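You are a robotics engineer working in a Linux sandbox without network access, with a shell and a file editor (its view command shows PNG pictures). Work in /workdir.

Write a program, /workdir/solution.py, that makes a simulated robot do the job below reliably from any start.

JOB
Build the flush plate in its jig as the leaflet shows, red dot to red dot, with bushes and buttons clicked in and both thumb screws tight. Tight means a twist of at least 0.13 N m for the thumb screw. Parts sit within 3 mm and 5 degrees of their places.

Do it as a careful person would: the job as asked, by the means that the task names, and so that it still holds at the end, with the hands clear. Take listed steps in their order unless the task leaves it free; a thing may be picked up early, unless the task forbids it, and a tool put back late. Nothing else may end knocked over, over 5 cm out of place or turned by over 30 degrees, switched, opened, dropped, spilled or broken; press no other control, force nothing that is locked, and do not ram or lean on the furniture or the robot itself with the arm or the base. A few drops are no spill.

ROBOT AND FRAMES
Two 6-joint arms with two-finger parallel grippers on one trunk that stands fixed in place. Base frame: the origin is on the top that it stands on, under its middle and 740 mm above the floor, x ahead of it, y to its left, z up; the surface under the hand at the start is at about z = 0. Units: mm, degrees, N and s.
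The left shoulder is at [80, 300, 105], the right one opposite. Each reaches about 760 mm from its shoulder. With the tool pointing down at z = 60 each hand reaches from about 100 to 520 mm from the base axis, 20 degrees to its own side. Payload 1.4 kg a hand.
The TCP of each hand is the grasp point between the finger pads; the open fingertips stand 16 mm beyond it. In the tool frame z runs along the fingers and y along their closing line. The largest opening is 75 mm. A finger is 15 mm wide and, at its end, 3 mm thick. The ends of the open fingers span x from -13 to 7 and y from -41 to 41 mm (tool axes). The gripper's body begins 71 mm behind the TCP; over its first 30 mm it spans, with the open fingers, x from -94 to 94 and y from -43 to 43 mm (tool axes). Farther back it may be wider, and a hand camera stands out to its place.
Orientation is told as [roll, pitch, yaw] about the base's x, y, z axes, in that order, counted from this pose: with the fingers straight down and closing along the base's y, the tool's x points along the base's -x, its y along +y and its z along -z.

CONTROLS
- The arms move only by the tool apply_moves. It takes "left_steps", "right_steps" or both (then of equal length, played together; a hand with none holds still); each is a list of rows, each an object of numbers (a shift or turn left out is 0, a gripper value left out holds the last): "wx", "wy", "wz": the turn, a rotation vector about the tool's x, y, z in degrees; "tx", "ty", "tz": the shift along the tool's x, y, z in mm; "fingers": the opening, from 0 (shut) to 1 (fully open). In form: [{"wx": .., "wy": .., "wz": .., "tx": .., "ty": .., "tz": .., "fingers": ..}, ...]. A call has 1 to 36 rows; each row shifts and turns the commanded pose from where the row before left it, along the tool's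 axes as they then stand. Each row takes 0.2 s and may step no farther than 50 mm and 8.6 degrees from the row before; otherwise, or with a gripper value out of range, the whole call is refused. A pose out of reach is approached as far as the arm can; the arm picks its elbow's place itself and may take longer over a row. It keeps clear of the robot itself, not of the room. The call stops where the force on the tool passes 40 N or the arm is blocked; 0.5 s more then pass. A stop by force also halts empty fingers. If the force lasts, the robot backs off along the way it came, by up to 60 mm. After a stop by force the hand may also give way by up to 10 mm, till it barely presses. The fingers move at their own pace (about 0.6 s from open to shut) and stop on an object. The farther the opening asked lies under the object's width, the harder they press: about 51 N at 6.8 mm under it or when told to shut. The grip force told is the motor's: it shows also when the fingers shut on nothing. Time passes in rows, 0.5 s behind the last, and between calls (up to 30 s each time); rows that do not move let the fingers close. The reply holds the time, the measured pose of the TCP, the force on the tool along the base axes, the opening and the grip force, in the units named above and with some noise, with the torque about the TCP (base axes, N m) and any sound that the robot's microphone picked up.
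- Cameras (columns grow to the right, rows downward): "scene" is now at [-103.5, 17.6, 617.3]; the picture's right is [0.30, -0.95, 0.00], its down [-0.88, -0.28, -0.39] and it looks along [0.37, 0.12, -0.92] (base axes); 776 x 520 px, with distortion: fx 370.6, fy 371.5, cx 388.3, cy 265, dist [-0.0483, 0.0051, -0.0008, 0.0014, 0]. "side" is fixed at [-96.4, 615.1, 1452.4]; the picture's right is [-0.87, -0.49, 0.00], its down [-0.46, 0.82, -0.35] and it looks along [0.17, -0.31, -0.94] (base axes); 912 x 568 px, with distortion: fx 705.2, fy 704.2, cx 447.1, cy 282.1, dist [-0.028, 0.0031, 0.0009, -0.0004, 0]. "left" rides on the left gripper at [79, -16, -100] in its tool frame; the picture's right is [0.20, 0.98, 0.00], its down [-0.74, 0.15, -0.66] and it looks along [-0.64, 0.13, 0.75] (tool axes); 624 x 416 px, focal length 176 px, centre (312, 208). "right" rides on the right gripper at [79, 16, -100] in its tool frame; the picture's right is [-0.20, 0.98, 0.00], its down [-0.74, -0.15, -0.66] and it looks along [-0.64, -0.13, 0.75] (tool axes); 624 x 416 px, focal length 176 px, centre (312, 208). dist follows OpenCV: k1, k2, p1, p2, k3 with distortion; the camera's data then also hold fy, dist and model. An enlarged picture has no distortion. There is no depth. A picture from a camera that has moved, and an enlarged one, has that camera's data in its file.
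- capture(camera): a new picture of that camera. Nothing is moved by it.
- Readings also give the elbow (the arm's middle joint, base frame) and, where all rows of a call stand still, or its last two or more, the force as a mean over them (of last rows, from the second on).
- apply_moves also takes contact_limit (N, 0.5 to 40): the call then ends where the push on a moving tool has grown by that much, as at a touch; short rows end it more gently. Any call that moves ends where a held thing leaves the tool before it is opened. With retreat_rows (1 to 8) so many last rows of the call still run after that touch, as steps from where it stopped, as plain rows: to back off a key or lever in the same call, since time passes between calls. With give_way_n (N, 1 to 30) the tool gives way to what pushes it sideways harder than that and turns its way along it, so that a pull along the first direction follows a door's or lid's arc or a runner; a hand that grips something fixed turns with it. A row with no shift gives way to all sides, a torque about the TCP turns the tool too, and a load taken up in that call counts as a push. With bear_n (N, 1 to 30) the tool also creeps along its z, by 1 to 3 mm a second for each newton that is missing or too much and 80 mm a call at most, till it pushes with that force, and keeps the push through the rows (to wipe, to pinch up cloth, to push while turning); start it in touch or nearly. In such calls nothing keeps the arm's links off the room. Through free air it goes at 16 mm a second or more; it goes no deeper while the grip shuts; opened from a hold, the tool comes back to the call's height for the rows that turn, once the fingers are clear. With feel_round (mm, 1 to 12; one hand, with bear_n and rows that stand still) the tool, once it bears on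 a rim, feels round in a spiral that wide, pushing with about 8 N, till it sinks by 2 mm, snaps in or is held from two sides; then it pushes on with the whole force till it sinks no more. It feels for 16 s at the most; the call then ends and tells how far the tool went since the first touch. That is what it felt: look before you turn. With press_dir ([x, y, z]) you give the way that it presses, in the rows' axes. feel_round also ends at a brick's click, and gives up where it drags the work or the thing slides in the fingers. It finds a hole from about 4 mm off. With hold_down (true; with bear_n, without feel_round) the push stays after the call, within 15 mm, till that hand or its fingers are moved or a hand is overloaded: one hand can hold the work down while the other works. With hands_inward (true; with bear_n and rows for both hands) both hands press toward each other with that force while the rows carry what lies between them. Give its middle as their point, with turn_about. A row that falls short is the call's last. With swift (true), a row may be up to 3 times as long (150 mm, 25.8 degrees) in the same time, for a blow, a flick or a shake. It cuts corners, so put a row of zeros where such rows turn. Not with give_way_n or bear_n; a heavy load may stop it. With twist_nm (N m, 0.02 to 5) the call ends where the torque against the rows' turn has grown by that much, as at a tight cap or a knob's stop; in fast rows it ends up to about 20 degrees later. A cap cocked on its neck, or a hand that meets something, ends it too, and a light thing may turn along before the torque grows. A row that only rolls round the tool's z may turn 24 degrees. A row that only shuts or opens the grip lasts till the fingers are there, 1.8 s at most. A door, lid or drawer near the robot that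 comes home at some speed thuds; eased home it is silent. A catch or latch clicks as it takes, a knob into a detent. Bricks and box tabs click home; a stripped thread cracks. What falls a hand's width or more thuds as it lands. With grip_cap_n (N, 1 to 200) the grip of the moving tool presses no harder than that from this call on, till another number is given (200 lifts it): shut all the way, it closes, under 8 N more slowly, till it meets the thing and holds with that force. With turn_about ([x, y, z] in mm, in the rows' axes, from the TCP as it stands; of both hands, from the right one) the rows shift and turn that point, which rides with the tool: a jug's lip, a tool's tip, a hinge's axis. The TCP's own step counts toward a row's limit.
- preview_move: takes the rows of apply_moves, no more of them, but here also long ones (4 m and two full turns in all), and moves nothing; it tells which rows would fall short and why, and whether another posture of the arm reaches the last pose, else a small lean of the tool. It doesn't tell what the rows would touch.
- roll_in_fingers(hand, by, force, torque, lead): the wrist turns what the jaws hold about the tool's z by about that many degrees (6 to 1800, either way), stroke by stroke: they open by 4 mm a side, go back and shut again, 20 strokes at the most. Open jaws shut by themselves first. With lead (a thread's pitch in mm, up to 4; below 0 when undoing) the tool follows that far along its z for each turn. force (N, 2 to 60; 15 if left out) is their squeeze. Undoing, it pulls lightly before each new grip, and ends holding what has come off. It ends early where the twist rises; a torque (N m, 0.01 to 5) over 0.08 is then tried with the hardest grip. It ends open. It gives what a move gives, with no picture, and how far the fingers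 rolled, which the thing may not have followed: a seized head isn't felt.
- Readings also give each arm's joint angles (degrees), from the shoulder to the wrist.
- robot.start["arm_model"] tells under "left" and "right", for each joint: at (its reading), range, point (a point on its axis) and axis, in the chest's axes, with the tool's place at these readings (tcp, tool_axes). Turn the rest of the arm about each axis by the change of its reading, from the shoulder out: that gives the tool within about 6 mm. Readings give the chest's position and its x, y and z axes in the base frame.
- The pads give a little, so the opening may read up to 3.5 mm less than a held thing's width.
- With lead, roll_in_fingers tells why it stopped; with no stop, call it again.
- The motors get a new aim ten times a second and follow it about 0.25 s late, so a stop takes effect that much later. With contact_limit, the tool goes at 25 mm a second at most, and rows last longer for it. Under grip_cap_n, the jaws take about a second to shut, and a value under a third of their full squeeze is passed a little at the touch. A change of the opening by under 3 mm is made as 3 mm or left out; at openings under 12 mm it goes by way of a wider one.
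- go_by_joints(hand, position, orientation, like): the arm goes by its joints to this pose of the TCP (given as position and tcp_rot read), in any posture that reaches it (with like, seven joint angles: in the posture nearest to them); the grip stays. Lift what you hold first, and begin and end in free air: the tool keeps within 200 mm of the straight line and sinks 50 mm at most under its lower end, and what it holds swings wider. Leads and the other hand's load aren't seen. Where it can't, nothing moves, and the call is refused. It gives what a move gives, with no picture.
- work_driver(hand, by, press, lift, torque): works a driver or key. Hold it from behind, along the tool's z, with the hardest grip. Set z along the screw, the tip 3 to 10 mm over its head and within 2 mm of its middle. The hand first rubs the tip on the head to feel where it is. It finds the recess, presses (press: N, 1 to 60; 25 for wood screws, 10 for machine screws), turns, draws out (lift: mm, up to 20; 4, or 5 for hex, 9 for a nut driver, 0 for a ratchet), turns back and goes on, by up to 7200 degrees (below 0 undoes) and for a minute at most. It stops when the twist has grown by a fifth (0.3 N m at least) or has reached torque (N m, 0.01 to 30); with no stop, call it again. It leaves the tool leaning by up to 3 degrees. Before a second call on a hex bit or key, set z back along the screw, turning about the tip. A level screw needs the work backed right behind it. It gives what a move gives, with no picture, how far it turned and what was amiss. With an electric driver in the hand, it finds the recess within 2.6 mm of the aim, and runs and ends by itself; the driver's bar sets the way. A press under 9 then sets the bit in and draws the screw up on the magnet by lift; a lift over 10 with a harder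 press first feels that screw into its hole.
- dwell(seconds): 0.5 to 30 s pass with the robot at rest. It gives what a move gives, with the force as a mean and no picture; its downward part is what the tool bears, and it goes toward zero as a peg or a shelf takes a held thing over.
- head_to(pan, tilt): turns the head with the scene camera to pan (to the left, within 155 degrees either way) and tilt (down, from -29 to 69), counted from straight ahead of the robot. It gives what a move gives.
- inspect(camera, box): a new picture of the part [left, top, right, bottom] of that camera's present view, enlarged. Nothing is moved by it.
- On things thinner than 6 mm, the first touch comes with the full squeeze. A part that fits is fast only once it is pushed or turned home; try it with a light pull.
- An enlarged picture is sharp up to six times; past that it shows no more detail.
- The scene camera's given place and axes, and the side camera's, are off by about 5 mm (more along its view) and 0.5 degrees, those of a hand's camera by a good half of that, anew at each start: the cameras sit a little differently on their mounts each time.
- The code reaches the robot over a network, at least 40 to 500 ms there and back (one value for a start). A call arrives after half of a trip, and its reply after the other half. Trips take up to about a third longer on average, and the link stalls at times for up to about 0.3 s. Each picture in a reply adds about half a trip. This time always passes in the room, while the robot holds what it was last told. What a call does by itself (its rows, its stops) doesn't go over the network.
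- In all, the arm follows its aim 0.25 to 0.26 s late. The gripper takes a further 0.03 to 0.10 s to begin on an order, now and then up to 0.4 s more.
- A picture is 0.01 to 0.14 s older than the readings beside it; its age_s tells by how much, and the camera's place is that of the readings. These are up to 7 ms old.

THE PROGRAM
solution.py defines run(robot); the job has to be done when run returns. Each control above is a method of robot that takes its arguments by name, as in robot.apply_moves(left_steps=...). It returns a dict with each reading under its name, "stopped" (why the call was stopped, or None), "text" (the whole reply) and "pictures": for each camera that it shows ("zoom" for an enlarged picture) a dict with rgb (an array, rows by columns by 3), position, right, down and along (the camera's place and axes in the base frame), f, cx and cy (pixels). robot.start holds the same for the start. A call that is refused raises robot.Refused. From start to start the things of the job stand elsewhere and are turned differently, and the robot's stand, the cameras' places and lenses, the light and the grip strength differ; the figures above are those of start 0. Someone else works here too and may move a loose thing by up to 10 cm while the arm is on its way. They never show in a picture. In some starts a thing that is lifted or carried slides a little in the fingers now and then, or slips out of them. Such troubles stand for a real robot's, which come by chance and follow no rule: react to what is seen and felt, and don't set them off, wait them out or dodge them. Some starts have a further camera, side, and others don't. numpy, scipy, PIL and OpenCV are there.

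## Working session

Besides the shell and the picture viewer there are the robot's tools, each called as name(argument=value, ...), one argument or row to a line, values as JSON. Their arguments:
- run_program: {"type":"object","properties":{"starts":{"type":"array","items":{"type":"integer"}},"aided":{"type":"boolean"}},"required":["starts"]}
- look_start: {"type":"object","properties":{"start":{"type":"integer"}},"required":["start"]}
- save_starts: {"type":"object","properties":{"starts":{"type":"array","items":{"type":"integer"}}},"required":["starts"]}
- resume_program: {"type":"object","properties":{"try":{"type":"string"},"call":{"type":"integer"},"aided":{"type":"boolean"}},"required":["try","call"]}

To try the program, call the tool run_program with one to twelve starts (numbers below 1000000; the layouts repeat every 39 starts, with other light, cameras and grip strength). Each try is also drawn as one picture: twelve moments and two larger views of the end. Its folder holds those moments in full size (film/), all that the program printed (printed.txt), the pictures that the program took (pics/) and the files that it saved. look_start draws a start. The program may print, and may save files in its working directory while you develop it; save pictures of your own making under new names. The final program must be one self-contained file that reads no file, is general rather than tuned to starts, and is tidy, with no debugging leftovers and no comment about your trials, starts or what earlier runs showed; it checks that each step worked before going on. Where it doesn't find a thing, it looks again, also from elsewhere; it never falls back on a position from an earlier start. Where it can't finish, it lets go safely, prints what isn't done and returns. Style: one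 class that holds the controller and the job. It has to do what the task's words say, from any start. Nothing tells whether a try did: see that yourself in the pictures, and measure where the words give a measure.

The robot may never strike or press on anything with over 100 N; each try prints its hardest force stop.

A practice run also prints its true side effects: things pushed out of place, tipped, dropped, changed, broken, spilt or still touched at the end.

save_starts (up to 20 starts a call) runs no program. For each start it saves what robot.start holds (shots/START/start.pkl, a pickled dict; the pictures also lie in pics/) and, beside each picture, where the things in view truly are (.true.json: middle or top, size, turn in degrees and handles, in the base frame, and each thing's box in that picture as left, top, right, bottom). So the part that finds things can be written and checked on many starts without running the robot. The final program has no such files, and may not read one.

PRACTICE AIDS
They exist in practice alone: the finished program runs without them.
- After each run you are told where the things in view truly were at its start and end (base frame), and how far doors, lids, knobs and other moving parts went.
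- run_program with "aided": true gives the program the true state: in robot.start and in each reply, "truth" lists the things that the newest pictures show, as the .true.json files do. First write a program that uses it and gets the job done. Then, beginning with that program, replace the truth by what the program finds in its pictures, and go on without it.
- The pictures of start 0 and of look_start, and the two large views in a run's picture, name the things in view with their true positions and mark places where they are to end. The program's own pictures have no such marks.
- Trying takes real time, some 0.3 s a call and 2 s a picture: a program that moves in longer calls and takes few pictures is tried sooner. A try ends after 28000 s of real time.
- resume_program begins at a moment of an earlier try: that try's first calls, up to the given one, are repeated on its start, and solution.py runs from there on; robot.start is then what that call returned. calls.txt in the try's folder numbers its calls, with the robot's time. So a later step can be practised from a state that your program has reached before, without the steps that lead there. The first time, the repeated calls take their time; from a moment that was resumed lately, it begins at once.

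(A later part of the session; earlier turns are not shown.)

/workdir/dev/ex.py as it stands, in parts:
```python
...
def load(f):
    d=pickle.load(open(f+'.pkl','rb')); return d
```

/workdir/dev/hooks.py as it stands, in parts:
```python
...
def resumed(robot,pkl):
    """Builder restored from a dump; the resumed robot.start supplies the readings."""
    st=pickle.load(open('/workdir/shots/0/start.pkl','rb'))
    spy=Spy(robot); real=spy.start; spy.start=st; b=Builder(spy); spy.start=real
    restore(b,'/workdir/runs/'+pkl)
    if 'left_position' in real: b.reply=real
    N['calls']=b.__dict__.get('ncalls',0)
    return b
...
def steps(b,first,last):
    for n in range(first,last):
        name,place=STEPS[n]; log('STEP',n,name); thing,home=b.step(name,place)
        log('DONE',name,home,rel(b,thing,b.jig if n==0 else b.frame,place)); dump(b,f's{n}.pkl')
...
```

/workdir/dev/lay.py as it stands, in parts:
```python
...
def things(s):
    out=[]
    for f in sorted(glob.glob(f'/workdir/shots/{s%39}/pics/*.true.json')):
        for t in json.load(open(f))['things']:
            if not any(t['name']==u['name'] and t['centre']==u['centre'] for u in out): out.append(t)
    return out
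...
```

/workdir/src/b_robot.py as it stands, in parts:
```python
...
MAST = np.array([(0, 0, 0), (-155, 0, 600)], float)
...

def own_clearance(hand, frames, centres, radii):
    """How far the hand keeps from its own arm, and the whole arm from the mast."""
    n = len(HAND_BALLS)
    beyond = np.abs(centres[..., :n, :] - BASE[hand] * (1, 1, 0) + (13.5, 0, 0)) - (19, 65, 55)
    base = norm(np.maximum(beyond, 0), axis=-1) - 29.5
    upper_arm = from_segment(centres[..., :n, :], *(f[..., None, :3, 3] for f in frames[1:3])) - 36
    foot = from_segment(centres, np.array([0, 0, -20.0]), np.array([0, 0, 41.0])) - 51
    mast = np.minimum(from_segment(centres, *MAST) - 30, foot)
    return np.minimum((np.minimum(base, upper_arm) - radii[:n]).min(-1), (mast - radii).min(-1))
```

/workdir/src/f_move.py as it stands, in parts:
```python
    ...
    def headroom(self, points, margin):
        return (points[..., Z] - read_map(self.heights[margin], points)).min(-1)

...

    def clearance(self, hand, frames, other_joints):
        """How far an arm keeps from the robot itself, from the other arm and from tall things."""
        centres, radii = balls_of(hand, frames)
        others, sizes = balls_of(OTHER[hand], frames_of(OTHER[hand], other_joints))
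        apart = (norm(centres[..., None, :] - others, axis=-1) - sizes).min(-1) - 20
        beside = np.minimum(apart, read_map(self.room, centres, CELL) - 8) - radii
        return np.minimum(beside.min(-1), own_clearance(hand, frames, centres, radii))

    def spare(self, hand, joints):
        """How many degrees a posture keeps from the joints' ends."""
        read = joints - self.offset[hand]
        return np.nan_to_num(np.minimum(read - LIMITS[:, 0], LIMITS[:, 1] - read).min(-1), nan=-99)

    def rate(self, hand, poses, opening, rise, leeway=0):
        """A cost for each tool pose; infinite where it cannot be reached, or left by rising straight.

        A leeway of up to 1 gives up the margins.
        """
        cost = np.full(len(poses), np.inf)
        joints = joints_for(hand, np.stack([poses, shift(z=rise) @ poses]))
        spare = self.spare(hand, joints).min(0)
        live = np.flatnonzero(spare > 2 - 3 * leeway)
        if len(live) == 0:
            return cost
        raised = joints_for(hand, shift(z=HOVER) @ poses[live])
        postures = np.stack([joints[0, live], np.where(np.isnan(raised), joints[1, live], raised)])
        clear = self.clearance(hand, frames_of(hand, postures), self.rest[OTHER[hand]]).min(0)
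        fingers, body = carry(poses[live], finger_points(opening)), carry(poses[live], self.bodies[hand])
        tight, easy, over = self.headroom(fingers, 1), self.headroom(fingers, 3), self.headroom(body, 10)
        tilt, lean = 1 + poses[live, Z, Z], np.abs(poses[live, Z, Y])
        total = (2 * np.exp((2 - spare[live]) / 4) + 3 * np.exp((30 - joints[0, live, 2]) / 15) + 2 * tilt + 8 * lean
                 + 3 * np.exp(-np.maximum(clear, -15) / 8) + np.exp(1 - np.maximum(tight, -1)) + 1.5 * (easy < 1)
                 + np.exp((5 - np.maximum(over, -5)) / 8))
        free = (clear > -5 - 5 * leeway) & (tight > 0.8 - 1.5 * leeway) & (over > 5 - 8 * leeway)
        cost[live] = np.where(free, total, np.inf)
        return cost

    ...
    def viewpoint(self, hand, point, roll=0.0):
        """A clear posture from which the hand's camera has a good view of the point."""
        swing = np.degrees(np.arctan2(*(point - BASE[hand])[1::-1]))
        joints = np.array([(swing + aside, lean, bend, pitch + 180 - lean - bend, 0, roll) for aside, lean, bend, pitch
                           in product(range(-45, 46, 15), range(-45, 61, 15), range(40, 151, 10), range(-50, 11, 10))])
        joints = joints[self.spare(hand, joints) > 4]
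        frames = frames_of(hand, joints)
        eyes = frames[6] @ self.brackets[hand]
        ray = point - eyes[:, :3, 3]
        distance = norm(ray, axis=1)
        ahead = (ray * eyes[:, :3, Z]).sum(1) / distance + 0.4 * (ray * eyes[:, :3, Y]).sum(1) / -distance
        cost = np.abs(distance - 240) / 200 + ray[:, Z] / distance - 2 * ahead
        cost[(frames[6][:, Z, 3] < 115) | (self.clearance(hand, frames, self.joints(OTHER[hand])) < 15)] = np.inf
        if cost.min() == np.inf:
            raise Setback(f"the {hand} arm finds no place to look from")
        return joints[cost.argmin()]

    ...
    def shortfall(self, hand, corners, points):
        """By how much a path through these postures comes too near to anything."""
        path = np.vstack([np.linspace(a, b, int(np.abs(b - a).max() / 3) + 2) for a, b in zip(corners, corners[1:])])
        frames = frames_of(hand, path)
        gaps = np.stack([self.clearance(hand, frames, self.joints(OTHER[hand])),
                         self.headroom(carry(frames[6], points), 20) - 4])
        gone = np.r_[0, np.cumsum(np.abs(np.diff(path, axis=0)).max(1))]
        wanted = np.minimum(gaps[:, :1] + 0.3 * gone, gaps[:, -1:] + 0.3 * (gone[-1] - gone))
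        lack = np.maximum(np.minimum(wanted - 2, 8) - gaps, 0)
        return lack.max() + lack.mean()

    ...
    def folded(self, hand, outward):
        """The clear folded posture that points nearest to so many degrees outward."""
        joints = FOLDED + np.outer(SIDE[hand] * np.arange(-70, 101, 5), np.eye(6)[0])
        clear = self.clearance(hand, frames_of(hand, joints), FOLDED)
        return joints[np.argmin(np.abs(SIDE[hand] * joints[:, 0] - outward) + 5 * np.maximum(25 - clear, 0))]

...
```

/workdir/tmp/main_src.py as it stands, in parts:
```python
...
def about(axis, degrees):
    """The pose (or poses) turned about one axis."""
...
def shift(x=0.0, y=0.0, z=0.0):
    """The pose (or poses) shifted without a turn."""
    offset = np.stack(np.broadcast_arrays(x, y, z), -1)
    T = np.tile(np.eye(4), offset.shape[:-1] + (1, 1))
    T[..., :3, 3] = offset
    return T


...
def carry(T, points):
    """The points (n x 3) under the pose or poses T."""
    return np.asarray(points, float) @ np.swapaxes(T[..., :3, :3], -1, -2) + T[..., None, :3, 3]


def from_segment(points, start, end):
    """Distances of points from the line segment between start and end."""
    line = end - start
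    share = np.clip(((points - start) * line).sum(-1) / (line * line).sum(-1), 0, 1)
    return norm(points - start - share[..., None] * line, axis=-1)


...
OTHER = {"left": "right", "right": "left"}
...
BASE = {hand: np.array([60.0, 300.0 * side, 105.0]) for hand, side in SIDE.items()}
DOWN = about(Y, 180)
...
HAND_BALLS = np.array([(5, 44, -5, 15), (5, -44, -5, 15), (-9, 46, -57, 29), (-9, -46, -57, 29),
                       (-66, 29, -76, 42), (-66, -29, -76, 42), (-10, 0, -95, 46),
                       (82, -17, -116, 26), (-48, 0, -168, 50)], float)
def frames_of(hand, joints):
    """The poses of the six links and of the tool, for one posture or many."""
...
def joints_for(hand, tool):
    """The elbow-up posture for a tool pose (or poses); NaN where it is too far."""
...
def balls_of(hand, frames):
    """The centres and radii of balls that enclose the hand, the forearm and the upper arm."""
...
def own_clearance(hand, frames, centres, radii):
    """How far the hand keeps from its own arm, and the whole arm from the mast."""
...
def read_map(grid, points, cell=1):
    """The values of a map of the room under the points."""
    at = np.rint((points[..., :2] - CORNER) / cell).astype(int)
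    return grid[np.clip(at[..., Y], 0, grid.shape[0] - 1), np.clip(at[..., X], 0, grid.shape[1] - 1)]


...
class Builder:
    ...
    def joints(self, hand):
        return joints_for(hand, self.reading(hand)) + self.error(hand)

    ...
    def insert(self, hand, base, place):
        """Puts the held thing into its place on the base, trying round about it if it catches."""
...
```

```bash
cd /workdir; cat src/g_job.py; cat dev/hooks.py dev/head.txt dev/build.py dev/off.py dev/lg.sh dev/lay.py; cat solution.py
```

```text
    # Handling

    def make_ready(self, hand):
        self.park(OTHER[hand])
        if hand not in self.calibrated:
            self.calibrate(hand)

    def hover(self, hand, T, least, opening=None):
        """Travels to a posture high enough over a tool pose; returns how high that is."""
        height = self.safe_height(hand, T, least)
        self.travel(hand, self.stair(hand, T, height, height)[0], opening)
        return height

    def lower(self, hand, T, high, low, opening=None, limit=12):
        """Goes straight down over a tool pose; returns whether something stopped it."""
        return self.follow(hand, self.stair(hand, T, high, low), opening, 0.3, contact_limit=limit)

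    def sight(self, hand, thing, reach=4.0):
        """Looks closely at a thing; returns whether it is about where it was thought to be."""
        radius = thing.kind.model.radius
        return self.observe(self.look(hand, self.middle(thing), 1.2 * radius + 12), thing, reach)

    def confirm(self, hand, thing):
        """Makes sure of a thing's pose; if it has been moved, it is looked for around the hand."""
        view = self.take_bearings(hand)
        if self.sight(hand, thing, 8):
            return True
        thing.T = None
        self.search(view)
        return False

    def take(self, plan):
        """Picks a thing up; returns False if it turns out to lie otherwise than planned."""
        thing, hand, planned = plan.thing, plan.hand, plan.thing.T @ plan.grasp
        thing.tried[hand].append(planned)
        self.make_ready(hand)
        high = self.hover(hand, planned, HOVER, FULL_OPENING)
        if not self.confirm(hand, thing) or np.abs(to_twist(inv(planned) @ thing.T @ plan.grasp)).max() > 15:
            thing.tried[hand].pop()
            return False
        self.map_heights()
        openings = np.minimum(plan.width + np.array([24, 18, 14, 11, 9, 7, 5]), FULL_OPENING)
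        opening = next((opening for opening in openings
                        if self.headroom(carry(thing.T @ plan.grasp, finger_points(opening)), 3) > 0), openings[-1])
        low = min(high, 5 - self.headroom(carry(thing.T @ plan.grasp, finger_points(0)), 3))
        self.move(hand, self.stair(hand, thing.T @ plan.grasp, high, low), opening, 0.6)
        if not self.sight(hand, thing):
            thing.T = None
            self.withdraw(hand)
            return False
        T = thing.T @ plan.grasp
        self.settle(hand, shift(z=low) @ T, 2.5)
        self.lower(hand, T, low, 0)
        self.settle(hand, T, 2.2)
        self.grip(hand, 0, grip_cap_n=thing.kind.squeeze)
        if not -4.5 < self.opening(hand) - plan.width < 2:
            raise Setback(f"the fingers have not got hold of the {thing.name}")
        askew = to_twist(inv(self.tool(hand)) @ T) * (1, 0, 1, 0, 1, 0)
        self.assume(thing, from_twist(askew) @ inv(plan.grasp), IN_HAND, hand)
        T = self.tool(hand)
        self.move(hand, self.stair(hand, T, 0, self.safe_height(hand, T, plan.rise + 10)), pace=0.4)
        self.loosen(thing, SLIDE)
        if not self.sight(hand, thing):
            raise Setback(f"the {thing.name} does not sit in the fingers as it should")
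        return True

    def choose_pose(self, hand, goal, entry, early):
        """The spin of the held thing that suits the goal best, how far above it to let go, and the cost."""
        thing = self.held(hand)
        earlies, spins = np.repeat([0, early / 2, early], len(thing.kind.spins)), np.tile(thing.kind.spins, (3, 1, 1))
        poses = shift(z=earlies) @ goal @ spins @ inv(thing.T)
        cost = self.rate(hand, poses, self.opening(hand) + 6, entry + 4 - early, 1) + earlies / (early + 1)
        cost += self.effort(hand, poses)
        return spins[cost.argmin()], earlies[cost.argmin()], cost.min()

    def put_down(self, hand, wished=None):
        """Lays the held thing on the table, at the wished place if that can be done."""
        thing = self.held(hand)
        self.map_heights()
        for place in [wished] * (wished is not None) + self.resting_places(thing, {hand}):
            spin, early, cost = self.choose_pose(hand, place, 4, 3)
            if cost < np.inf:
                break
        else:
            raise Setback(f"there is no place to lay the {thing.name} down")
        T = place @ spin @ inv(thing.T)
        high = self.hover(hand, T, 25)
        self.take_bearings(hand)
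        self.move(hand, self.stair(hand, T, high, 10), pace=0.5)
        self.follow(hand, self.stair(hand, T, 10, early - 0.5), pace=0.2)
        self.release(hand)
        self.assume(thing, place @ spin, resting(thing.kind, 3, 8))
        self.withdraw(hand)

    def aim(self, hand, base, place):
        """Looks at the held thing and its place together; returns the tool's pose that puts it there."""
        thing = self.held(hand)
        view = self.look(hand, (base.T @ place)[:3, 3] + (0, 0, thing.kind.entry), 1.2 * thing.kind.model.radius + 30)
        if not (self.observe(view, base, 3) and self.observe(view, thing, 3)):
            raise Setback(f"the {thing.name} or its place is not seen")
        return base.T @ place @ inv(thing.T)

    def insert(self, hand, base, place):
        """Puts the held thing into its place on the base, trying round about it if it catches."""
        thing = self.held(hand)
        entry = thing.kind.entry
        self.map_heights()
        spin, early, cost = self.choose_pose(hand, base.T @ place, entry, thing.kind.early)
        if cost == np.inf:
            raise Setback(f"the {thing.name} cannot be put in as it is held")
        place = place @ spin
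        high = self.hover(hand, base.T @ place @ inv(thing.T), entry + 22)
        self.loosen(thing, SLIDE)
        self.take_bearings(hand)
        T = self.aim(hand, base, place)
        clear = 3 - self.headroom(carry(T, self.hand_points(hand, self.opening(hand))), 3)
        self.approach(hand, T, np.clip(clear, entry + 6, high), 2.5)
        for offset in PECKS:
            T = shift(*offset) @ self.aim(hand, base, place)
            self.approach(hand, T, entry + 2, 1.5)
            if self.sink(hand, T, early):
                return
            self.approach(hand, T, entry + 5, 4)
            self.loosen(thing, SLIDE)
        raise Setback(f"the {thing.name} does not go into its place")

    def height_over(self, hand, T):
        return self.tool(hand)[Z, 3] - T[Z, 3]

    def approach(self, hand, T, height, within, opening=None):
        """Goes straight up or down to a height over a tool pose."""
        self.move(hand, self.stair(hand, T, self.height_over(hand, T), height), opening, 0.5)
        self.settle(hand, shift(z=height) @ T, within)

    def sink(self, hand, T, early):
        """Lowers the held thing, circling lightly where it catches; returns whether it got down."""
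        caught = 0
        while (high := self.height_over(hand, T)) > early + 1.2 and caught < 2:
            low = max(high - 7, early - 2)
            if caught:
                circle = about(Z, np.arange(0, 720, 45))[:, :2, 0] * np.r_[2, 4:7:12j, 4, 2, 0][:, None]
                self.follow(hand, [self.stair(hand, shift(*xy) @ T, low, low)[0] for xy in circle], pace=0.12)
            else:
                self.follow(hand, self.stair(hand, T, high, low), pace=0.2)
            caught = caught + 1 if self.height_over(hand, T) > (high + low) / 2 else 0
        return self.height_over(hand, T) < early + 2

    def bear(self, hand, force):
        """Pushes straight down on what the tool touches, by aiming each joint as far as its stiffness asks."""
        joints = self.joints(hand)
        levers = swings_of(frames_of(hand, joints), shift(*self.tool(hand)[:3, 3]))[Z] * np.degrees(1)
        return self.follow(hand, [joints - force * levers / STIFFNESS], pace=20)

    def press(self, hand, most=32):
        """Pushes down ever harder until something clicks, and eases off."""
        for force in range(8, most + 1, 6):
            if self.clicked or self.bear(hand, force):
                break
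        self.bear(hand, force / 3)
        self.bear(hand, 0)

    def touch(self, thing, point, opening, headings):
        """Sets the finger tips of the handier arm on a point of a thing's top; returns the hand."""
        tips = np.array([shift(*point) @ about(Z, heading) @ DOWN @ about(Y, tilt)
                         @ shift(np.interp(tilt, (-5, 5), (-6.3, 5.1)), 0, -FINGER_TIP)
                         for heading, tilt in product(headings, range(-40, 41, 5))])
        self.map_heights()
        costs = np.array([self.rate(hand, shift(z=2) @ thing.T @ tips, opening, 10, 1) for hand in HANDS])
        if costs.min() == np.inf:
            raise Setback(f"no finger reaches the {thing.name}")
        hand, tip = HANDS[costs.min(1).argmin()], tips[costs.min(0).argmin()]
        self.make_ready(hand)
        self.hover(hand, thing.T @ tip, 40, FULL_OPENING)
        self.take_bearings(hand)
        self.sight(hand, thing)
        self.approach(hand, thing.T @ tip, 6, 1.5, opening)
        self.follow(hand, self.stair(hand, thing.T @ tip, 6, -2), pace=0.2)
        return hand

    def release(self, hand, gap=4):
        thing = self.held(hand)
        T = self.where(thing)
        self.bear(hand, 0)
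        self.grip(hand, self.opening(hand) + 2 + 2 * gap)
        self.assume(thing, T, (1, 1, 1, 2, 2, 2))

    # The job

    def lost(self):
        return [thing for thing in self.things if thing.T is None]

    def survey(self):
        """Finds the table and the things on it, with the arms first as they stand and then out of the way."""
        self.scan(LOOKALIKES[:2])
        for hand in HANDS:
            self.rest[hand] = self.folded(hand, 65)
            self.park(hand)
        self.scan()
        for _ in range(6):
            if self.lost():
                self.explore()

    def fetch(self, name, goal):
        """Gets a thing of that name into a hand with a grasp that suits the goal, by way of the table if need be."""
        for _ in range(8):
            for leeway in (0, 1):
                plan = min((self.plan(thing, goal, leeway) for thing in self.find(name)), key=lambda plan: plan.cost)
                if plan.cost < np.inf:
                    break
            else:
                raise Setback(f"no grasp takes the {name} to its place")
            if self.take(plan):
                if plan.stop is None:
                    return plan.hand
                self.put_down(plan.hand, plan.stop)
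                plan.thing.tried[plan.hand].pop()
        raise Setback(f"the {name} cannot be got hold of")

    def find(self, name):
        """The loose things of that name; they are searched for if none is known."""
        for turn in range(12):
            found = [thing for thing in self.known() if thing.name == name and not thing.built]
            if found:
                return found
            if turn % 4:
                self.explore()
            else:
                for hand in HANDS:
                    self.park(hand)
                self.scan()
        raise Setback(f"no {name} is found")

    def check(self, hand, thing, base, place):
        """Looks at a thing that has been let go, and takes it as built if it sits in its place."""
        self.take_bearings(hand)
        for doubt in (1.5, 5):
            self.assume(thing, place, np.repeat([doubt, 2 * doubt], 3), base=base)
            if self.sight(hand, thing):
                off = inv(base.T @ place) @ thing.T
                if norm(off[:3, 3]) > 3 or off[Z, Z] < np.cos(np.radians(6)):
                    raise Setback(f"the {thing.name} does not sit in its place")
                thing.built = True
                return
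        thing.T = None
        raise Setback(f"the {thing.name} is not in its place")

    def fit(self, name, place):
        """One step of the leaflet."""
        base = self.jig if name == "frame" else self.frame
        hand = self.fetch(name, base.T @ place)
        thing, self.clicked = self.held(hand), False
        self.insert(hand, base, place)
        if name == "bush":
            self.press(hand)
        self.release(hand)
        self.withdraw(hand)
        self.check(hand, thing, base, place)
        if name == "bush" and not self.clicked:
            hand = self.touch(thing, (0, 0, 10), 8, range(0, 360, 15))
            self.press(hand)
            self.withdraw(hand)
        return thing, self.clicked

    def recover(self):
        """Frees the hands after a setback, and looks round them for what has been lost."""
        for hand in HANDS:
            thing = self.held(hand)
            if thing and self.opening(hand) < 1.5:
                thing.T = thing.hand = thing = None
            if not thing and self.reply[hand + "_grip_force"] > 3:
                self.grip(hand, self.opening(hand) + 12)
            if np.abs(self.joints(hand) - self.rest[hand]).max() > 8:
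                self.bear(hand, 0)
                self.withdraw(hand, 20)
                if thing:
                    self.loosen(thing, 6 * np.array(SLIDE))
                    self.sight(hand, thing)
                    self.put_down(hand)
                self.grip(hand, FULL_OPENING)
                self.search(self.take_bearings(hand))

    def step(self, name, place):
        for _ in range(4):
            try:
                return self.fit(name, place)
            except Setback as trouble:
                self.trouble = trouble
                self.recover()
        raise Setback(self.trouble)
import sys, os, pickle, time, traceback, functools, json
sys.path.insert(0,'/workdir/dev')
import build, types
M=types.ModuleType('main'); sys.modules['main']=M
SRC=build.source().replace('                if merit - kind.merit > best:','                NOTE(merit,name,score,T[2,2])\n                if merit - kind.merit > best:'); M.NOTE=lambda *a:N['merits'].append(a); open('main_src.py','w').write(SRC); exec(compile(SRC,os.path.abspath('main_src.py'),'exec'),M.__dict__)
from main import *
cv2.setNumThreads(1)
np.set_printoptions(precision=1,suppress=True,linewidth=200)
LOG=open('log.txt','w'); REC=open('rec.pkl','wb'); N=dict(calls=0,pic=0); CUR=[None]
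def log(*a):
    b=CUR[0]; print(f"[{N['calls']:4d} {b.reply['clock'] if b else 0:6.1f}]",*a,file=LOG,flush=True)
class Spy:
    def __init__(s,robot): s._r=robot; s.start=robot.start; s.Refused=robot.Refused
    def __getattr__(s,k):
        f=getattr(s._r,k)
        def g(**kw):
            N['calls']+=1; r=f(**kw)
            if 'truth' in r: N['truth']=r['truth']
            pickle.dump((k,kw,{a:({c:{x:y for x,y in p.items() if x!='rgb'} for c,p in v.items()} if a=='pictures' else v) for a,v in r.items() if a not in('text','arm_model')}),REC); REC.flush()
            if k not in('capture','inspect','head_to'):
                h=kw.get('hand') or('left' if 'left_steps' in kw else 'right')
                extra={a:b for a,b in r.items() if a not in s.start and a not in('truth',) and 'joints allow' not in a and 'mean force' not in a}
                opts={a:b for a,b in kw.items() if not a.endswith('_steps') and a not in('hand','press_dir')}
                rows=kw.get(h+'_steps',[])
                log(' ',k[:5],h[0],len(rows),opts or '',f"f={rows[0]['fingers']*75:.0f}" if rows and 'fingers' in rows[0] else '','->',np.array(r[h+'_position']),'F',np.array(r[h+'_force']),'w',r[h+'_grip_width'],r[h+'_grip_force'],r['stopped'] or '',extra or '')
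            return r
        return g
_view_of=M.view_of
def view_of2(pic,cam,cast):
    v=_view_of(pic,cam,cast); N['pic']+=1; v.n=N['calls']; v.im=pic['rgb'][:,:,::-1].copy(); return v
M.view_of=view_of2
def overlay(view,model,T,colour,blk=()):
    for u in project(view,carry(T,visible_edges(view,model,T,blk)[:,:3])): cv2.circle(view.im,tuple(np.round(u*16).astype(int)),14,colour,-1,cv2.LINE_AA,4)
    os.makedirs('o',exist_ok=True); cv2.imwrite(f'o/{view.n:04d}.jpg',view.im,[1,92])
def short(T): 
    return f"{T[:3,3]} tilt {np.degrees(np.arccos(np.clip(T[2,2],-1,1))):.1f} yaw {np.degrees(np.arctan2(T[1,0],T[0,0])) if abs(T[2,2])>.7 else np.degrees(np.arctan2(T[1,2],T[0,2])):.1f}"
def wrap(name):
    def deco(post):
        f=getattr(Builder,name)
        @functools.wraps(f)
        def g(self,*a,**k): return post(f,self,*a,**k)
        setattr(Builder,name,g)
    return deco
@wrap('__init__')
def _(f,self,robot): CUR[0]=None; f(self,robot); CUR[0]=self
@wrap('match')
def _(f,self,view,thing,*a,**k):
    if not hasattr(thing,'hand'): thing.hand=None
    r=f(self,view,thing,*a,**k); N['fit']=r; r.eye=view.eye.copy(); return r
@wrap('observe')
def _(f,self,view,thing,*a,**k):
    r=f(self,view,thing,*a,**k); fit=N['fit']; view.eye=fit.eye
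    overlay(view,thing.kind.model,fit.T,(255,255,0) if r else (0,0,255),self.blockers(view,thing,fit.T)); view.eye=self.eye(view)
    log('see',view.camera[0],thing.name,'held' if thing.hand else '','OK' if r else 'NO',f'sup {fit.support:.2f} seen {fit.seen:.2f} chi {fit.x@fit.x:.1f} d',fit.x@fit.basis,short(self.where(thing)))
    return r
@wrap('recognise')
def _(f,self,view,hint,names):
    N['merits']=[]; r=f(self,view,hint,names); log('recognise',view.n,hint[:2],names[0],'->',r[0],short(r[1]) if r[0] else '',' '.join(f'{n}:{m:.2f}({a:.2f},{z:.0f})' for m,n,a,z in sorted(N['merits'])[::-1][:3])); os.makedirs('o',exist_ok=True); cv2.imwrite(f'o/{view.n:04d}.jpg',view.im,[1,92]); return r
@wrap('take')
def _(f,self,p):
    thing=p.thing; T=thing.T@p.grasp
    log('PLAN',thing.name,short(thing.T),p.hand,f'cost {p.cost:.1f} rise {p.rise:.0f} w {p.width} q',joints_for(p.hand,T).round(),'tilt',round(np.degrees(np.arccos(-T[2,2]))),'via '+short(p.stop) if p.stop is not None else ''); return f(self,p)
def dump(b,name):
    d={k:v for k,v in b.__dict__.items() if k not in('robot','heights','reply','things','jig','rack','frame','lenses')}
    d['things']=[{k:v for k,v in t.__dict__.items() if k!='kind'} for t in b.things]
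    d['lenses']={c:SimpleNamespace(**{k:x for k,x in v.__dict__.items() if k not in('tone','classes','im')}) for c,v in b.lenses.items()}
    d['reply']={k:v for k,v in b.reply.items() if k not in('pictures','arm_model')}
    import gzip; pickle.dump(d,gzip.open(name,'wb',1))
def restore(b,name):
    import gzip; d=pickle.load(gzip.open(name))
    for t,e in zip(b.things,d.pop('things')): t.__dict__.update(e)
    b.__dict__.update(d)
def maps(b,name):
    b.map_heights(); h=b.heights[1][::5,::5]
    im=np.dstack([b.not_green*90+(b.room<1)*80,b.green*110+b.table*40,np.clip(h*5.,0,255)+(h>0)*60]).clip(0,255).astype(np.uint8)
    cv2.imwrite(name,im.transpose(1,0,2)[::-1,::-1])
def blank(start=0):
    st=pickle.load(open(f'/workdir/shots/{start}/start.pkl','rb'))
    return Builder(SimpleNamespace(start=st))
def load_pic(f):
    d=json.load(open(f[:-4]+'.json')); d['rgb']=cv2.imread(f)[:,:,::-1].copy(); return d
def resumed(robot,pkl):
    """Builder restored from a dump; the resumed robot.start supplies the readings."""
    st=pickle.load(open('/workdir/shots/0/start.pkl','rb'))
    spy=Spy(robot); real=spy.start; spy.start=st; b=Builder(spy); spy.start=real
    restore(b,'/workdir/runs/'+pkl)
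    if 'left_position' in real: b.reply=real
    N['calls']=b.__dict__.get('ncalls',0)
    return b
_dump=dump
def dump(b,name): b.ncalls=N['calls']; _dump(b,name); log('DUMP',name)
def rel(b,thing,base,place):
    T=inv(base.T@place)@b.where(thing); return f"{T[:3,3]} tilt {np.degrees(np.arccos(min(1,T[2,2]))):.1f} yaw {np.degrees(np.arctan2(T[1,0],T[0,0])):.1f}"
def guard(f):
    def run(robot):
        try: f(robot)
        except Exception: print(traceback.format_exc()[-330:]); log(traceback.format_exc()[-300:]); dump(CUR[0],'crash.pkl')
        print('cpu',round(time.process_time()),'calls',N['calls'])
    return run
@wrap('sink')
def _(f,self,hand,T,early):
    a=self.tool(hand)[:3,3]-T[:3,3]; r=f(self,hand,T,early); log('SINK',self.held(hand).name,r,'from',a,'to',self.tool(hand)[:3,3]-T[:3,3],'early',early); return r
@wrap('aim')
def _(f,self,hand,base,place):
    r=f(self,hand,base,place); t=self.held(hand)
    if 'truth' in N and base is self.frame:
        L=N['truth'] if isinstance(N['truth'],list) else N['truth']['things']
        for u in L:
            if u['name']=='back frame': N['F']=np.array(u['centre'])
        u=min(L,key=lambda u:norm(u['centre']-self.middle(t))+100*(t.name.split()[-1] not in u['name']))
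        log('TRUTH',t.name,'est-true',self.middle(t)-self.middle(base)-(u['centre']-N['F']),'true tilt',u['tilt'],'est',short(self.where(t))[-20:])
    return r
@wrap('recover')
def _(f,self): log('SETBACK',self.trouble); return f(self)
def steps(b,first,last):
    for n in range(first,last):
        name,place=STEPS[n]; log('STEP',n,name); thing,home=b.step(name,place)
        log('DONE',name,home,rel(b,thing,b.jig if n==0 else b.frame,place)); dump(b,f's{n}.pkl')
@wrap('follow')
def _(f,self,hand,waypoints,*a,**k):
    q0=self.joints(hand); l0=self.lead[hand].copy(); r=f(self,hand,waypoints,*a,**k)
    pickle.dump(('follow',dict(hand=hand,q0=q0,l0=l0,goal=waypoints[-1],q1=self.joints(hand),l1=self.lead[hand].copy(),n=N['calls'],prev=waypoints[-2] if len(waypoints)>1 else q0),{}),REC); return r
import os; os.environ['OPENBLAS_NUM_THREADS']='1'; os.environ['OMP_NUM_THREADS']='1'
import sys; sys.path.insert(0,'/workdir/dev')
from hooks import *
import glob
def source(): return ''.join(open(f).read() for f in sorted(glob.glob('/workdir/src/[a-z]_*.py')))
if __name__=='__main__': open('/workdir/dev/main.py','w').write(source())
import sys; sys.path.insert(0,'/workdir/dev')
from hooks import *
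from lay import things
NAMES={'back frame':'frame','face plate':'plate','blue push rod':'blue rod','green push rod':'green rod','guide bush':'bush','thumb screw':'screw'}
def true_pose(u):
    name=NAMES.get(u['name'],u['name']); k=KINDS[name]; yaw,tilt=u['yaw'],u['tilt']
    if 45<tilt<135: R=about(Z,yaw+(180 if name=='screw' else -90))@about(Y,tilt)
    else: R=about(Z,yaw)@about(Y,tilt if tilt>20 else 0)
    T=shift(*u['centre'])@R@shift(*-k.model.middle)
    low=carry(T,k.model.corners)[:,2].min()
    if abs(low)<2.5: T=shift(z=-low)@T
    return name,T
def scenario(s):
    b=blank(s); L=things(s)
    for u in L:
        if NAMES.get(u['name'],u['name']) not in KINDS: continue
        name,T=true_pose(u)
        if b.missing(name): b.assume(b.missing(name)[0],T,(1,)*6)
    sp=[u for u in L if u['name']=='spring']; mid=np.mean([u['centre'] for u in sp],0)
    rack=shift(*mid[:2])@about(Z,sp[0]['yaw'])@shift(40,-24)
    view=b.lenses['scene']; view.eye=b.eye(view); b.chart(view)
    wood=coloured(view,'wood'); sc=lambda T:sample(wood,project(view,carry(T,level_grid(np.arange(-150,150,10),np.arange(-70,70,10),18).reshape(-1,3)))[None]).mean()
    jigs=[shift(x,y)@about(Z,-90) for x in(245,295) for y in range(-320,331,50)] if s%39!=22 else [shift(406,201)@about(Z,-135)]
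    jigs=[T for T in jigs if norm(T[:2,3]-rack[:2,3])>270]
    b.assume(b.rack,rack,(1,)*6); b.assume(b.jig,max(jigs,key=sc),(1,)*6)
    b.green[:]=False; b.not_green[:]=False; b.chart(view)
    for h in HANDS: b.rest[h]=b.folded(h,65)
    return b
def why(b,s,t):
    b.map_heights(); k=t.kind; txt=''
    for h in HANDS:
        P=(t.T@k.spins[:,None]@k.grasps).reshape(-1,4,4); W=np.tile(k.widths,len(k.spins)); ok=(P[:,2,2]<-.5)&(np.abs(P[:,2,1])<.3); P,W=P[ok],W[ok]
        q=joints_for(h,P); sp=b.spare(h,q); ok=sp>2
        txt+=f' {h[0]} r={norm(b.middle(t)[:2]-BASE[h][:2]):.0f} spare {sp.max():.0f}'
        if ok.any():
            P,q,W=P[ok],q[ok],W[ok]; cl=b.clearance(h,frames_of(h,q),b.rest[OTHER[h]]); ti=np.array([b.headroom(carry(p,finger_points(w+8)),1) for p,w in zip(P,W)]); ov=b.headroom(carry(P,b.bodies[h]),10)
            txt+=f' n{len(P)} clear {cl.max():.0f} tight {ti.max():.1f} over {ov.max():.0f} all {((cl>-5)&(ti>.8)&(ov>5)).sum()}'
    print('WHY',s,t.name,b.middle(t).round(),short(t.T)[short(t.T).index('tilt'):],'room',read_map(b.room,b.middle(t),CELL).round(),txt)
if __name__=='__main__':
    for s in map(int,sys.argv[1:]):
        b=scenario(s); out=[]
        for n,(name,place) in enumerate(STEPS):
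            base=b.jig if n==0 else b.frame; goal=base.T@place
            c=[t for t in b.known() if t.name==name and not t.built]
            if not c:
                out.append(name[:3]+'?'); continue
            w=name[:3]+':'
            for _ in range(4):
                for lee in(0,1):
                    p=min((b.plan(t,goal,lee) for t in c),key=lambda p:p.cost)
                    if p.cost<np.inf: break
                t=p.thing
                if p.cost==np.inf: w+='FAIL'; why(b,s,t); break
                w+=f"{p.hand[0]}{p.cost:.0f}"+'*'*lee
                if p.stop is None: break
                t.T=p.stop
            out.append(w); t.T=goal; t.built=True
        print(s,b.jig.T[:2,3].round(),' '.join(out),flush=True)
#!/bin/bash
# lg.sh rundir pattern [width]
grep -E "$2" /workdir/runs/$1/log.txt | sed -E 's/ +/ /g; s/\[ /[/g; s/ \]/]/g' | cut -c1-${3:-150}
import json,glob,numpy as np
def things(s):
    out=[]
    for f in sorted(glob.glob(f'/workdir/shots/{s%39}/pics/*.true.json')):
        for t in json.load(open(f))['things']:
            if not any(t['name']==u['name'] and t['centre']==u['centre'] for u in out): out.append(t)
    return out
if __name__=='__main__':
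    from collections import Counter
    print(Counter(t['name'] for s in range(39) for t in things(s)))
    for s in range(39):
        L=things(s)
        print(s,len(L),' '.join(f"{t['name'][:5]}({t['centre'][0]:.0f},{t['centre'][1]:.0f},{t['yaw']:.0f})" for t in L if t['name'][:4] in('back','face','asse','jig','part','leaf','inst') or 'jig' in t['name']))
import os; os.environ['OPENBLAS_NUM_THREADS']='1'; os.environ['OMP_NUM_THREADS']='1'
import sys; sys.path.insert(0,'/workdir/dev')
from hooks import *
@guard
def run(robot):
    b=resumed(robot,'024_start0/s4.pkl')
    steps(b,5,13)
```

```bash
cd /workdir; ls runs | tail -5; cat > tmp/body.py <<'E'
import os,sys; os.chdir('/workdir/tmp'); sys.path.insert(0,'/workdir/dev')
from hooks import *
import glob
def rd(r,h):
    roll,pitch,yaw=r[h+'_tcp_rot']; return shift(*r[h+'_position'])@about(Z,yaw)@about(Y,pitch)@about(X,roll)@DOWN
for f in sorted(glob.glob('/workdir/runs/0[12]*/rec.pkl')):
    F=open(f,'rb')
    while True:
        try: k,kw,r=pickle.load(F)
        except Exception: break
        if k=='apply_moves' and any('body' in str(a)+str(v) or 'meet' in str(a)+str(v) for a,v in r.items()):
            h='left' if 'left_steps' in kw else 'right'
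            q=joints_for(h,rd(r,h)); fr=frames_of(h,q); c,rad=balls_of(h,fr); n=len(HAND_BALLS)
            o=OTHER[h]
            beyond=np.abs(c-BASE[o]*(1,1,0)+(13.5,0,0))-(19,65,55)
            d=norm(np.maximum(beyond,0),axis=-1)-29.5-rad
            print(f[14:24],h,r[h+'_position'],q.round(),'own',own_clearance(h,fr,c,rad).round(1),'other base',d.min().round(1),d.argmin(),[ (a[:90],str(v)[:60]) for a,v in r.items() if 'meet' in str(a)+str(v)])
E
python tmp/body.py
```

```text
024_start0
025_start0
026_start0
027_start0
028_start0
024_start0 left [64.9, -142.5, 75.6] [-90.  37.  67.  64.   7.  15.] own 14.8 other base 44.5 5 [('left hand out of reach, approached as far as the arm can', 'row 25 (row 25: the arm would meet the other arm; short by 1')]
024_start0 left [64.5, -143.4, 75.2] [-91.  37.  66.  64.   7.  15.] own 14.7 other base 43.7 1 [('left hand out of reach, approached as far as the arm can', 'row 1 (row 1: the arm would meet the other arm; short by 7.0')]
027_start0 right [14.0, -113.7, 89.2] [104. -15. 125.  62.   1.   3.] own -0.5 other base 239.8 4 [('right hand out of reach, approached as far as the arm can', "row 27 (row 27: the arm would meet the robot's body; short b")]
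028_start0 left [54.9, -150.5, 77.1] [-75.  35.  80.  61. -30.  90.] own 56.5 other base 8.4 1 [('left hand out of reach, approached as far as the arm can', "row 3 (row 3: the arm would meet the robot's body; short by ")]
028_start0 left [52.5, -155.2, 75.9] [-83.  34.  74.  63. -37. -81.] own 59.3 other base 2.1 0 [('left hand out of reach, approached as far as the arm can', "row 2 (row 2: the arm would meet the robot's body; short by ")]
028_start0 left [52.7, -161.9, 71.6] [-82.  32.  79.  56. -41. -78.] own 63.5 other base -4.2 0 [('left hand out of reach, approached as far as the arm can', "row 3 (row 3: the arm would meet the robot's body; short by ")]
028_start0 left [48.5, -152.5, 77.7] [-89.  41.  58.  81.   8. 104.] own 56.6 other base 3.0 1 [('left hand out of reach, approached as far as the arm can', "row 3 (row 3: the arm would meet the robot's body; short by ")]
028_start0 left [58.7, -150.2, 77.3] [-75.  36.  78.  63. -29.  90.] own 58.0 other base 8.2 1 [('left hand out of reach, approached as far as the arm can', "row 2 (row 2: the arm would meet the robot's body; short by ")]
028_start0 right [47.5, -136.7, 38.4] [ 70. -12. 139.  58.  13. -49.] own 10.7 other base 257.2 5 [('right hand out of reach, approached as far as the arm can', "row 5 (row 5: the arm would meet the robot's body; short by ")]
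028_start0 right [50.3, -137.4, 26.6] [ 69. -11. 141.  55.  12. -49.] own 6.2 other base 257.5 5 [('right hand out of reach, approached as far as the arm can', "row 3 (row 3: the arm would meet the robot's body; short by ")]
028_start0 right [49.3, -137.2, 26.0] [ 69. -11. 141.  55.  13. -49.] own 6.0 other base 257.0 5 [('right hand out of reach, approached as far as the arm can', "row 1 (row 1: the arm would meet the robot's body; short by ")]
028_start0 right [49.3, -137.4, 26.0] [ 69. -11. 141.  55.  12. -49.] own 5.8 other base 257.2 5 [('right hand out of reach, approached as far as the arm can', "row 1 (row 1: the arm would meet the robot's body; short by ")]
028_start0 right [49.3, -137.4, 26.0] [ 69. -11. 141.  55.  12. -49.] own 5.8 other base 257.2 5 [('right hand out of reach, approached as far as the arm can', "row 1 (row 1: the arm would meet the robot's body; short by ")]
028_start0 right [49.3, -139.1, 44.9] [ 69. -13. 138.  60.  12. -48.] own 8.4 other base 260.5 5 [('right hand out of reach, approached as far as the arm can', "row 4 (row 4: the arm would meet the robot's body; short by ")]
028_start0 right [50.4, -137.1, 26.0] [ 68. -11. 141.  54.  13. -49.] own 5.8 other base 258.0 5 [('right hand out of reach, approached as far as the arm can', "row 3 (row 3: the arm would meet the robot's body; short by ")]
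028_start0 right [50.3, -137.2, 26.0] [ 68. -11. 141.  54.  13. -49.] own 5.7 other base 258.1 5 [('right hand out of reach, approached as far as the arm can', "row 1 (row 1: the arm would meet the robot's body; short by ")]
028_start0 right [50.3, -137.2, 26.0] [ 68. -11. 141.  54.  13. -49.] own 5.7 other base 258.1 5 [('right hand out of reach, approached as far as the arm can', "row 1 (row 1: the arm would meet the robot's body; short by ")]
028_start0 right [50.3, -137.2, 26.0] [ 68. -11. 141.  54.  13. -49.] own 5.7 other base 258.1 5 [('right hand out of reach, approached as far as the arm can', "row 1 (row 1: the arm would meet the robot's body; short by ")]
```

```bash
cd /workdir; python - <<'E'
import re
p='src/b_robot.py'; s=open(p).read()
old=s[s.index('def own_clearance'):]
new='''def own_clearance(frames, centres, radii):
    """How far the hand keeps from its own upper arm and both arms' bases, and the whole arm from the mast."""
    n = len(HAND_BALLS)
    beyond = np.abs(np.abs(centres[..., :n, :]) - (46.5, 300, 0)) - (19, 65, 55)
    beyond[..., X] = np.abs(centres[..., :n, X] - 46.5) - 19
    base = norm(np.maximum(beyond, 0), axis=-1) - 29.5
    upper_arm = from_segment(centres[..., :n, :], *(f[..., None, :3, 3] for f in frames[1:3])) - 36
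    foot = from_segment(centres, np.array([0, 0, -20.0]), np.array([0, 0, 41.0])) - 51
    mast = np.minimum(from_segment(centres, *MAST) - 30, foot)
    return np.minimum((np.minimum(base, upper_arm) - radii[:n]).min(-1), (mast - radii).min(-1))


'''
new=new.replace('''    beyond = np.abs(np.abs(centres[..., :n, :]) - (46.5, 300, 0)) - (19, 65, 55)
    beyond[..., X] = np.abs(centres[..., :n, X] - 46.5) - 19
    base = norm(np.maximum(beyond, 0), axis=-1) - 29.5
''','''    beyond = np.array([np.abs(centres[..., :n, :] - (46.5, y, 0)) - (19, 65, 55) for y in (-300, 300)])
    base = norm(np.maximum(beyond, 0), axis=-1).min(0) - 29.5
''')
s=s.replace(old,new); open(p,'w').write(s)
p='src/f_move.py'; s=open(p).read()
old=s[s.index('    def clearance(self'):s.index('    def spare(self')]
new='''    def clearance(self, hand, joints, other_joints):
        """How far an arm keeps from the robot itself, from the other arm and from tall things."""
        frames, other = frames_of(hand, joints - self.offset[hand]), OTHER[hand]
        centres, radii = balls_of(hand, frames)
        others, sizes = balls_of(other, frames_of(other, other_joints - self.offset[other]))
        apart = (norm(centres[..., None, :] - others, axis=-1) - sizes).min(-1) - 12
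        beside = np.minimum(apart, read_map(self.room, centres, CELL) - 4) - radii
        return np.minimum(beside.min(-1), own_clearance(frames, centres, radii))

'''
s=s.replace(old,new)
s=s.replace("self.clearance(hand, frames_of(hand, postures), self.rest[OTHER[hand]])","self.clearance(hand, postures, self.rest[OTHER[hand]])")
s=s.replace("3 * np.exp(-np.maximum(clear, -15) / 8)","3 * np.exp((5 - np.maximum(clear, -5)) / 8)")
s=s.replace("(clear > -5 - 5 * leeway)","(clear > 5 - 4 * leeway)")
s=s.replace("self.clearance(hand, frames, self.joints(OTHER[hand])) < 15","self.clearance(hand, joints, self.joints(OTHER[hand])) < 20")
s=s.replace('''        frames = frames_of(hand, path)
        gaps = np.stack([self.clearance(hand, frames, self.joints(OTHER[hand])),
                         self.headroom(carry(frames[6], points), 20) - 4])''','''        gaps = np.stack([self.clearance(hand, path, self.joints(OTHER[hand])) - 4,
                         self.headroom(carry(frames_of(hand, path)[6], points), 20) - 4])''')
s=s.replace("self.clearance(hand, frames_of(hand, joints), FOLDED)","self.clearance(hand, joints, FOLDED)")
open(p,'w').write(s)
p='dev/off.py'; s=open(p).read()
s=s.replace("b.clearance(h,frames_of(h,q),b.rest[OTHER[h]])","b.clearance(h,q,b.rest[OTHER[h]])").replace("cl>-5","cl>5")
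open(p,'w').write(s)
E
grep -n "clearance(" src/*.py
cat dev/head.txt > solution.py; cat >> solution.py <<'E'

@guard
def run(robot):
    b=resumed(robot,'028_start0/s5.pkl')
    steps(b,6,12)
E
```

```text
src/b_robot.py:112:def own_clearance(frames, centres, radii):
src/f_move.py:23:    def clearance(self, hand, joints, other_joints):
src/f_move.py:30:        return np.minimum(beside.min(-1), own_clearance(frames, centres, radii))
src/f_move.py:50:        clear = self.clearance(hand, postures, self.rest[OTHER[hand]]).min(0)
src/f_move.py:164:        cost[(frames[6][:, Z, 3] < 115) | (self.clearance(hand, joints, self.joints(OTHER[hand])) < 20)] = np.inf
src/f_move.py:233:        gaps = np.stack([self.clearance(hand, path, self.joints(OTHER[hand])) - 4,
src/f_move.py:272:        clear = self.clearance(hand, joints, FOLDED)
```

resume_program(
  try="028_start0",
  call=306,
  aided=true,
)

```text
start 0: the program ran to its end; ended at 955 s after 426 calls; force stops 0; side effects: none; picture: runs/029_start0/film.png
truly, at the start (base frame, mm): back frame middle [219.0, 504.0, 16.0], turned 118.0 degrees; face plate middle [494.0, 569.0, 7.0], turned 56.0 degrees; blue push rod middle [393.0, -145.0, 5.0], turned 85.0 degrees; rocker middle [54.0, -149.0, 5.0], turned -70.0 degrees; green push rod middle [213.0, -129.0, 21.0], turned 71.0 degrees; rocker middle [574.0, -177.0, 5.0], turned 170.0 degrees; spring middle [289.0, -40.0, 45.0], turned -90.0 degrees; spring middle [289.0, -80.0, 45.0], turned -90.0 degrees; spring middle [289.0, -120.0, 45.0], turned -90.0 degrees; spring middle [289.0, -160.0, 45.0], turned -90.0 degrees; guide bush middle [422.0, 271.0, 9.0], turned -48.0 degrees; thumb screw middle [169.0, -257.0, 11.0], turned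 120.0 degrees; large button middle [467.0, 41.0, 8.0], turned -93.0 degrees; guide bush middle [356.0, -215.0, 9.0], turned 65.0 degrees; thumb screw middle [211.0, -327.0, 11.0], turned 93.0 degrees; small button middle [450.0, -74.0, 8.0], turned 94.0 degrees
truly, at the end (base frame, mm): back frame middle [295.0, 179.0, 34.0], turned -90.0 degrees; face plate middle [494.0, 569.0, 7.0], turned 56.0 degrees; blue push rod middle [295.0, 242.0, 24.0], turned 133.0 degrees; rocker middle [295.0, 108.0, 47.0], turned -90.0 degrees; green push rod middle [294.0, 118.0, 25.0], turned 129.0 degrees; rocker middle [295.0, 251.0, 46.0], turned 91.0 degrees; spring middle [291.0, -37.0, 45.0], turned -91.0 degrees; spring middle [290.0, -77.0, 45.0], turned -91.0 degrees; spring middle [269.0, 182.0, 37.0], turned -6.0 degrees; spring middle [289.0, -157.0, 45.0], turned -91.0 degrees; guide bush middle [294.0, 241.0, 23.0], turned -36.0 degrees; thumb screw middle [169.0, -257.0, 11.0], turned 120.0 degrees; large button middle [467.0, 41.0, 8.0], turned -93.0 degrees; guide bush middle [294.0, 118.0, 24.0], turned 64.0 degrees; thumb screw middle [211.0, -327.0, 11.0], turned 93.0 degrees; small button middle [450.0, -74.0, 8.0], turned 94.0 degrees
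File "/workdir/dev/hooks.py", line 117, in steps
    name,place=STEPS[n]; log('STEP',n,name); thing,home=b.step(name,place)
                                                        ~~~~~~^^^^^^^^^^^^
  File "/workdir/runs/029_start0/main_src.py", line 1585, in step
    raise Setback(self.trouble)
main.Setback: no spring is found

cpu 157 calls 732
```

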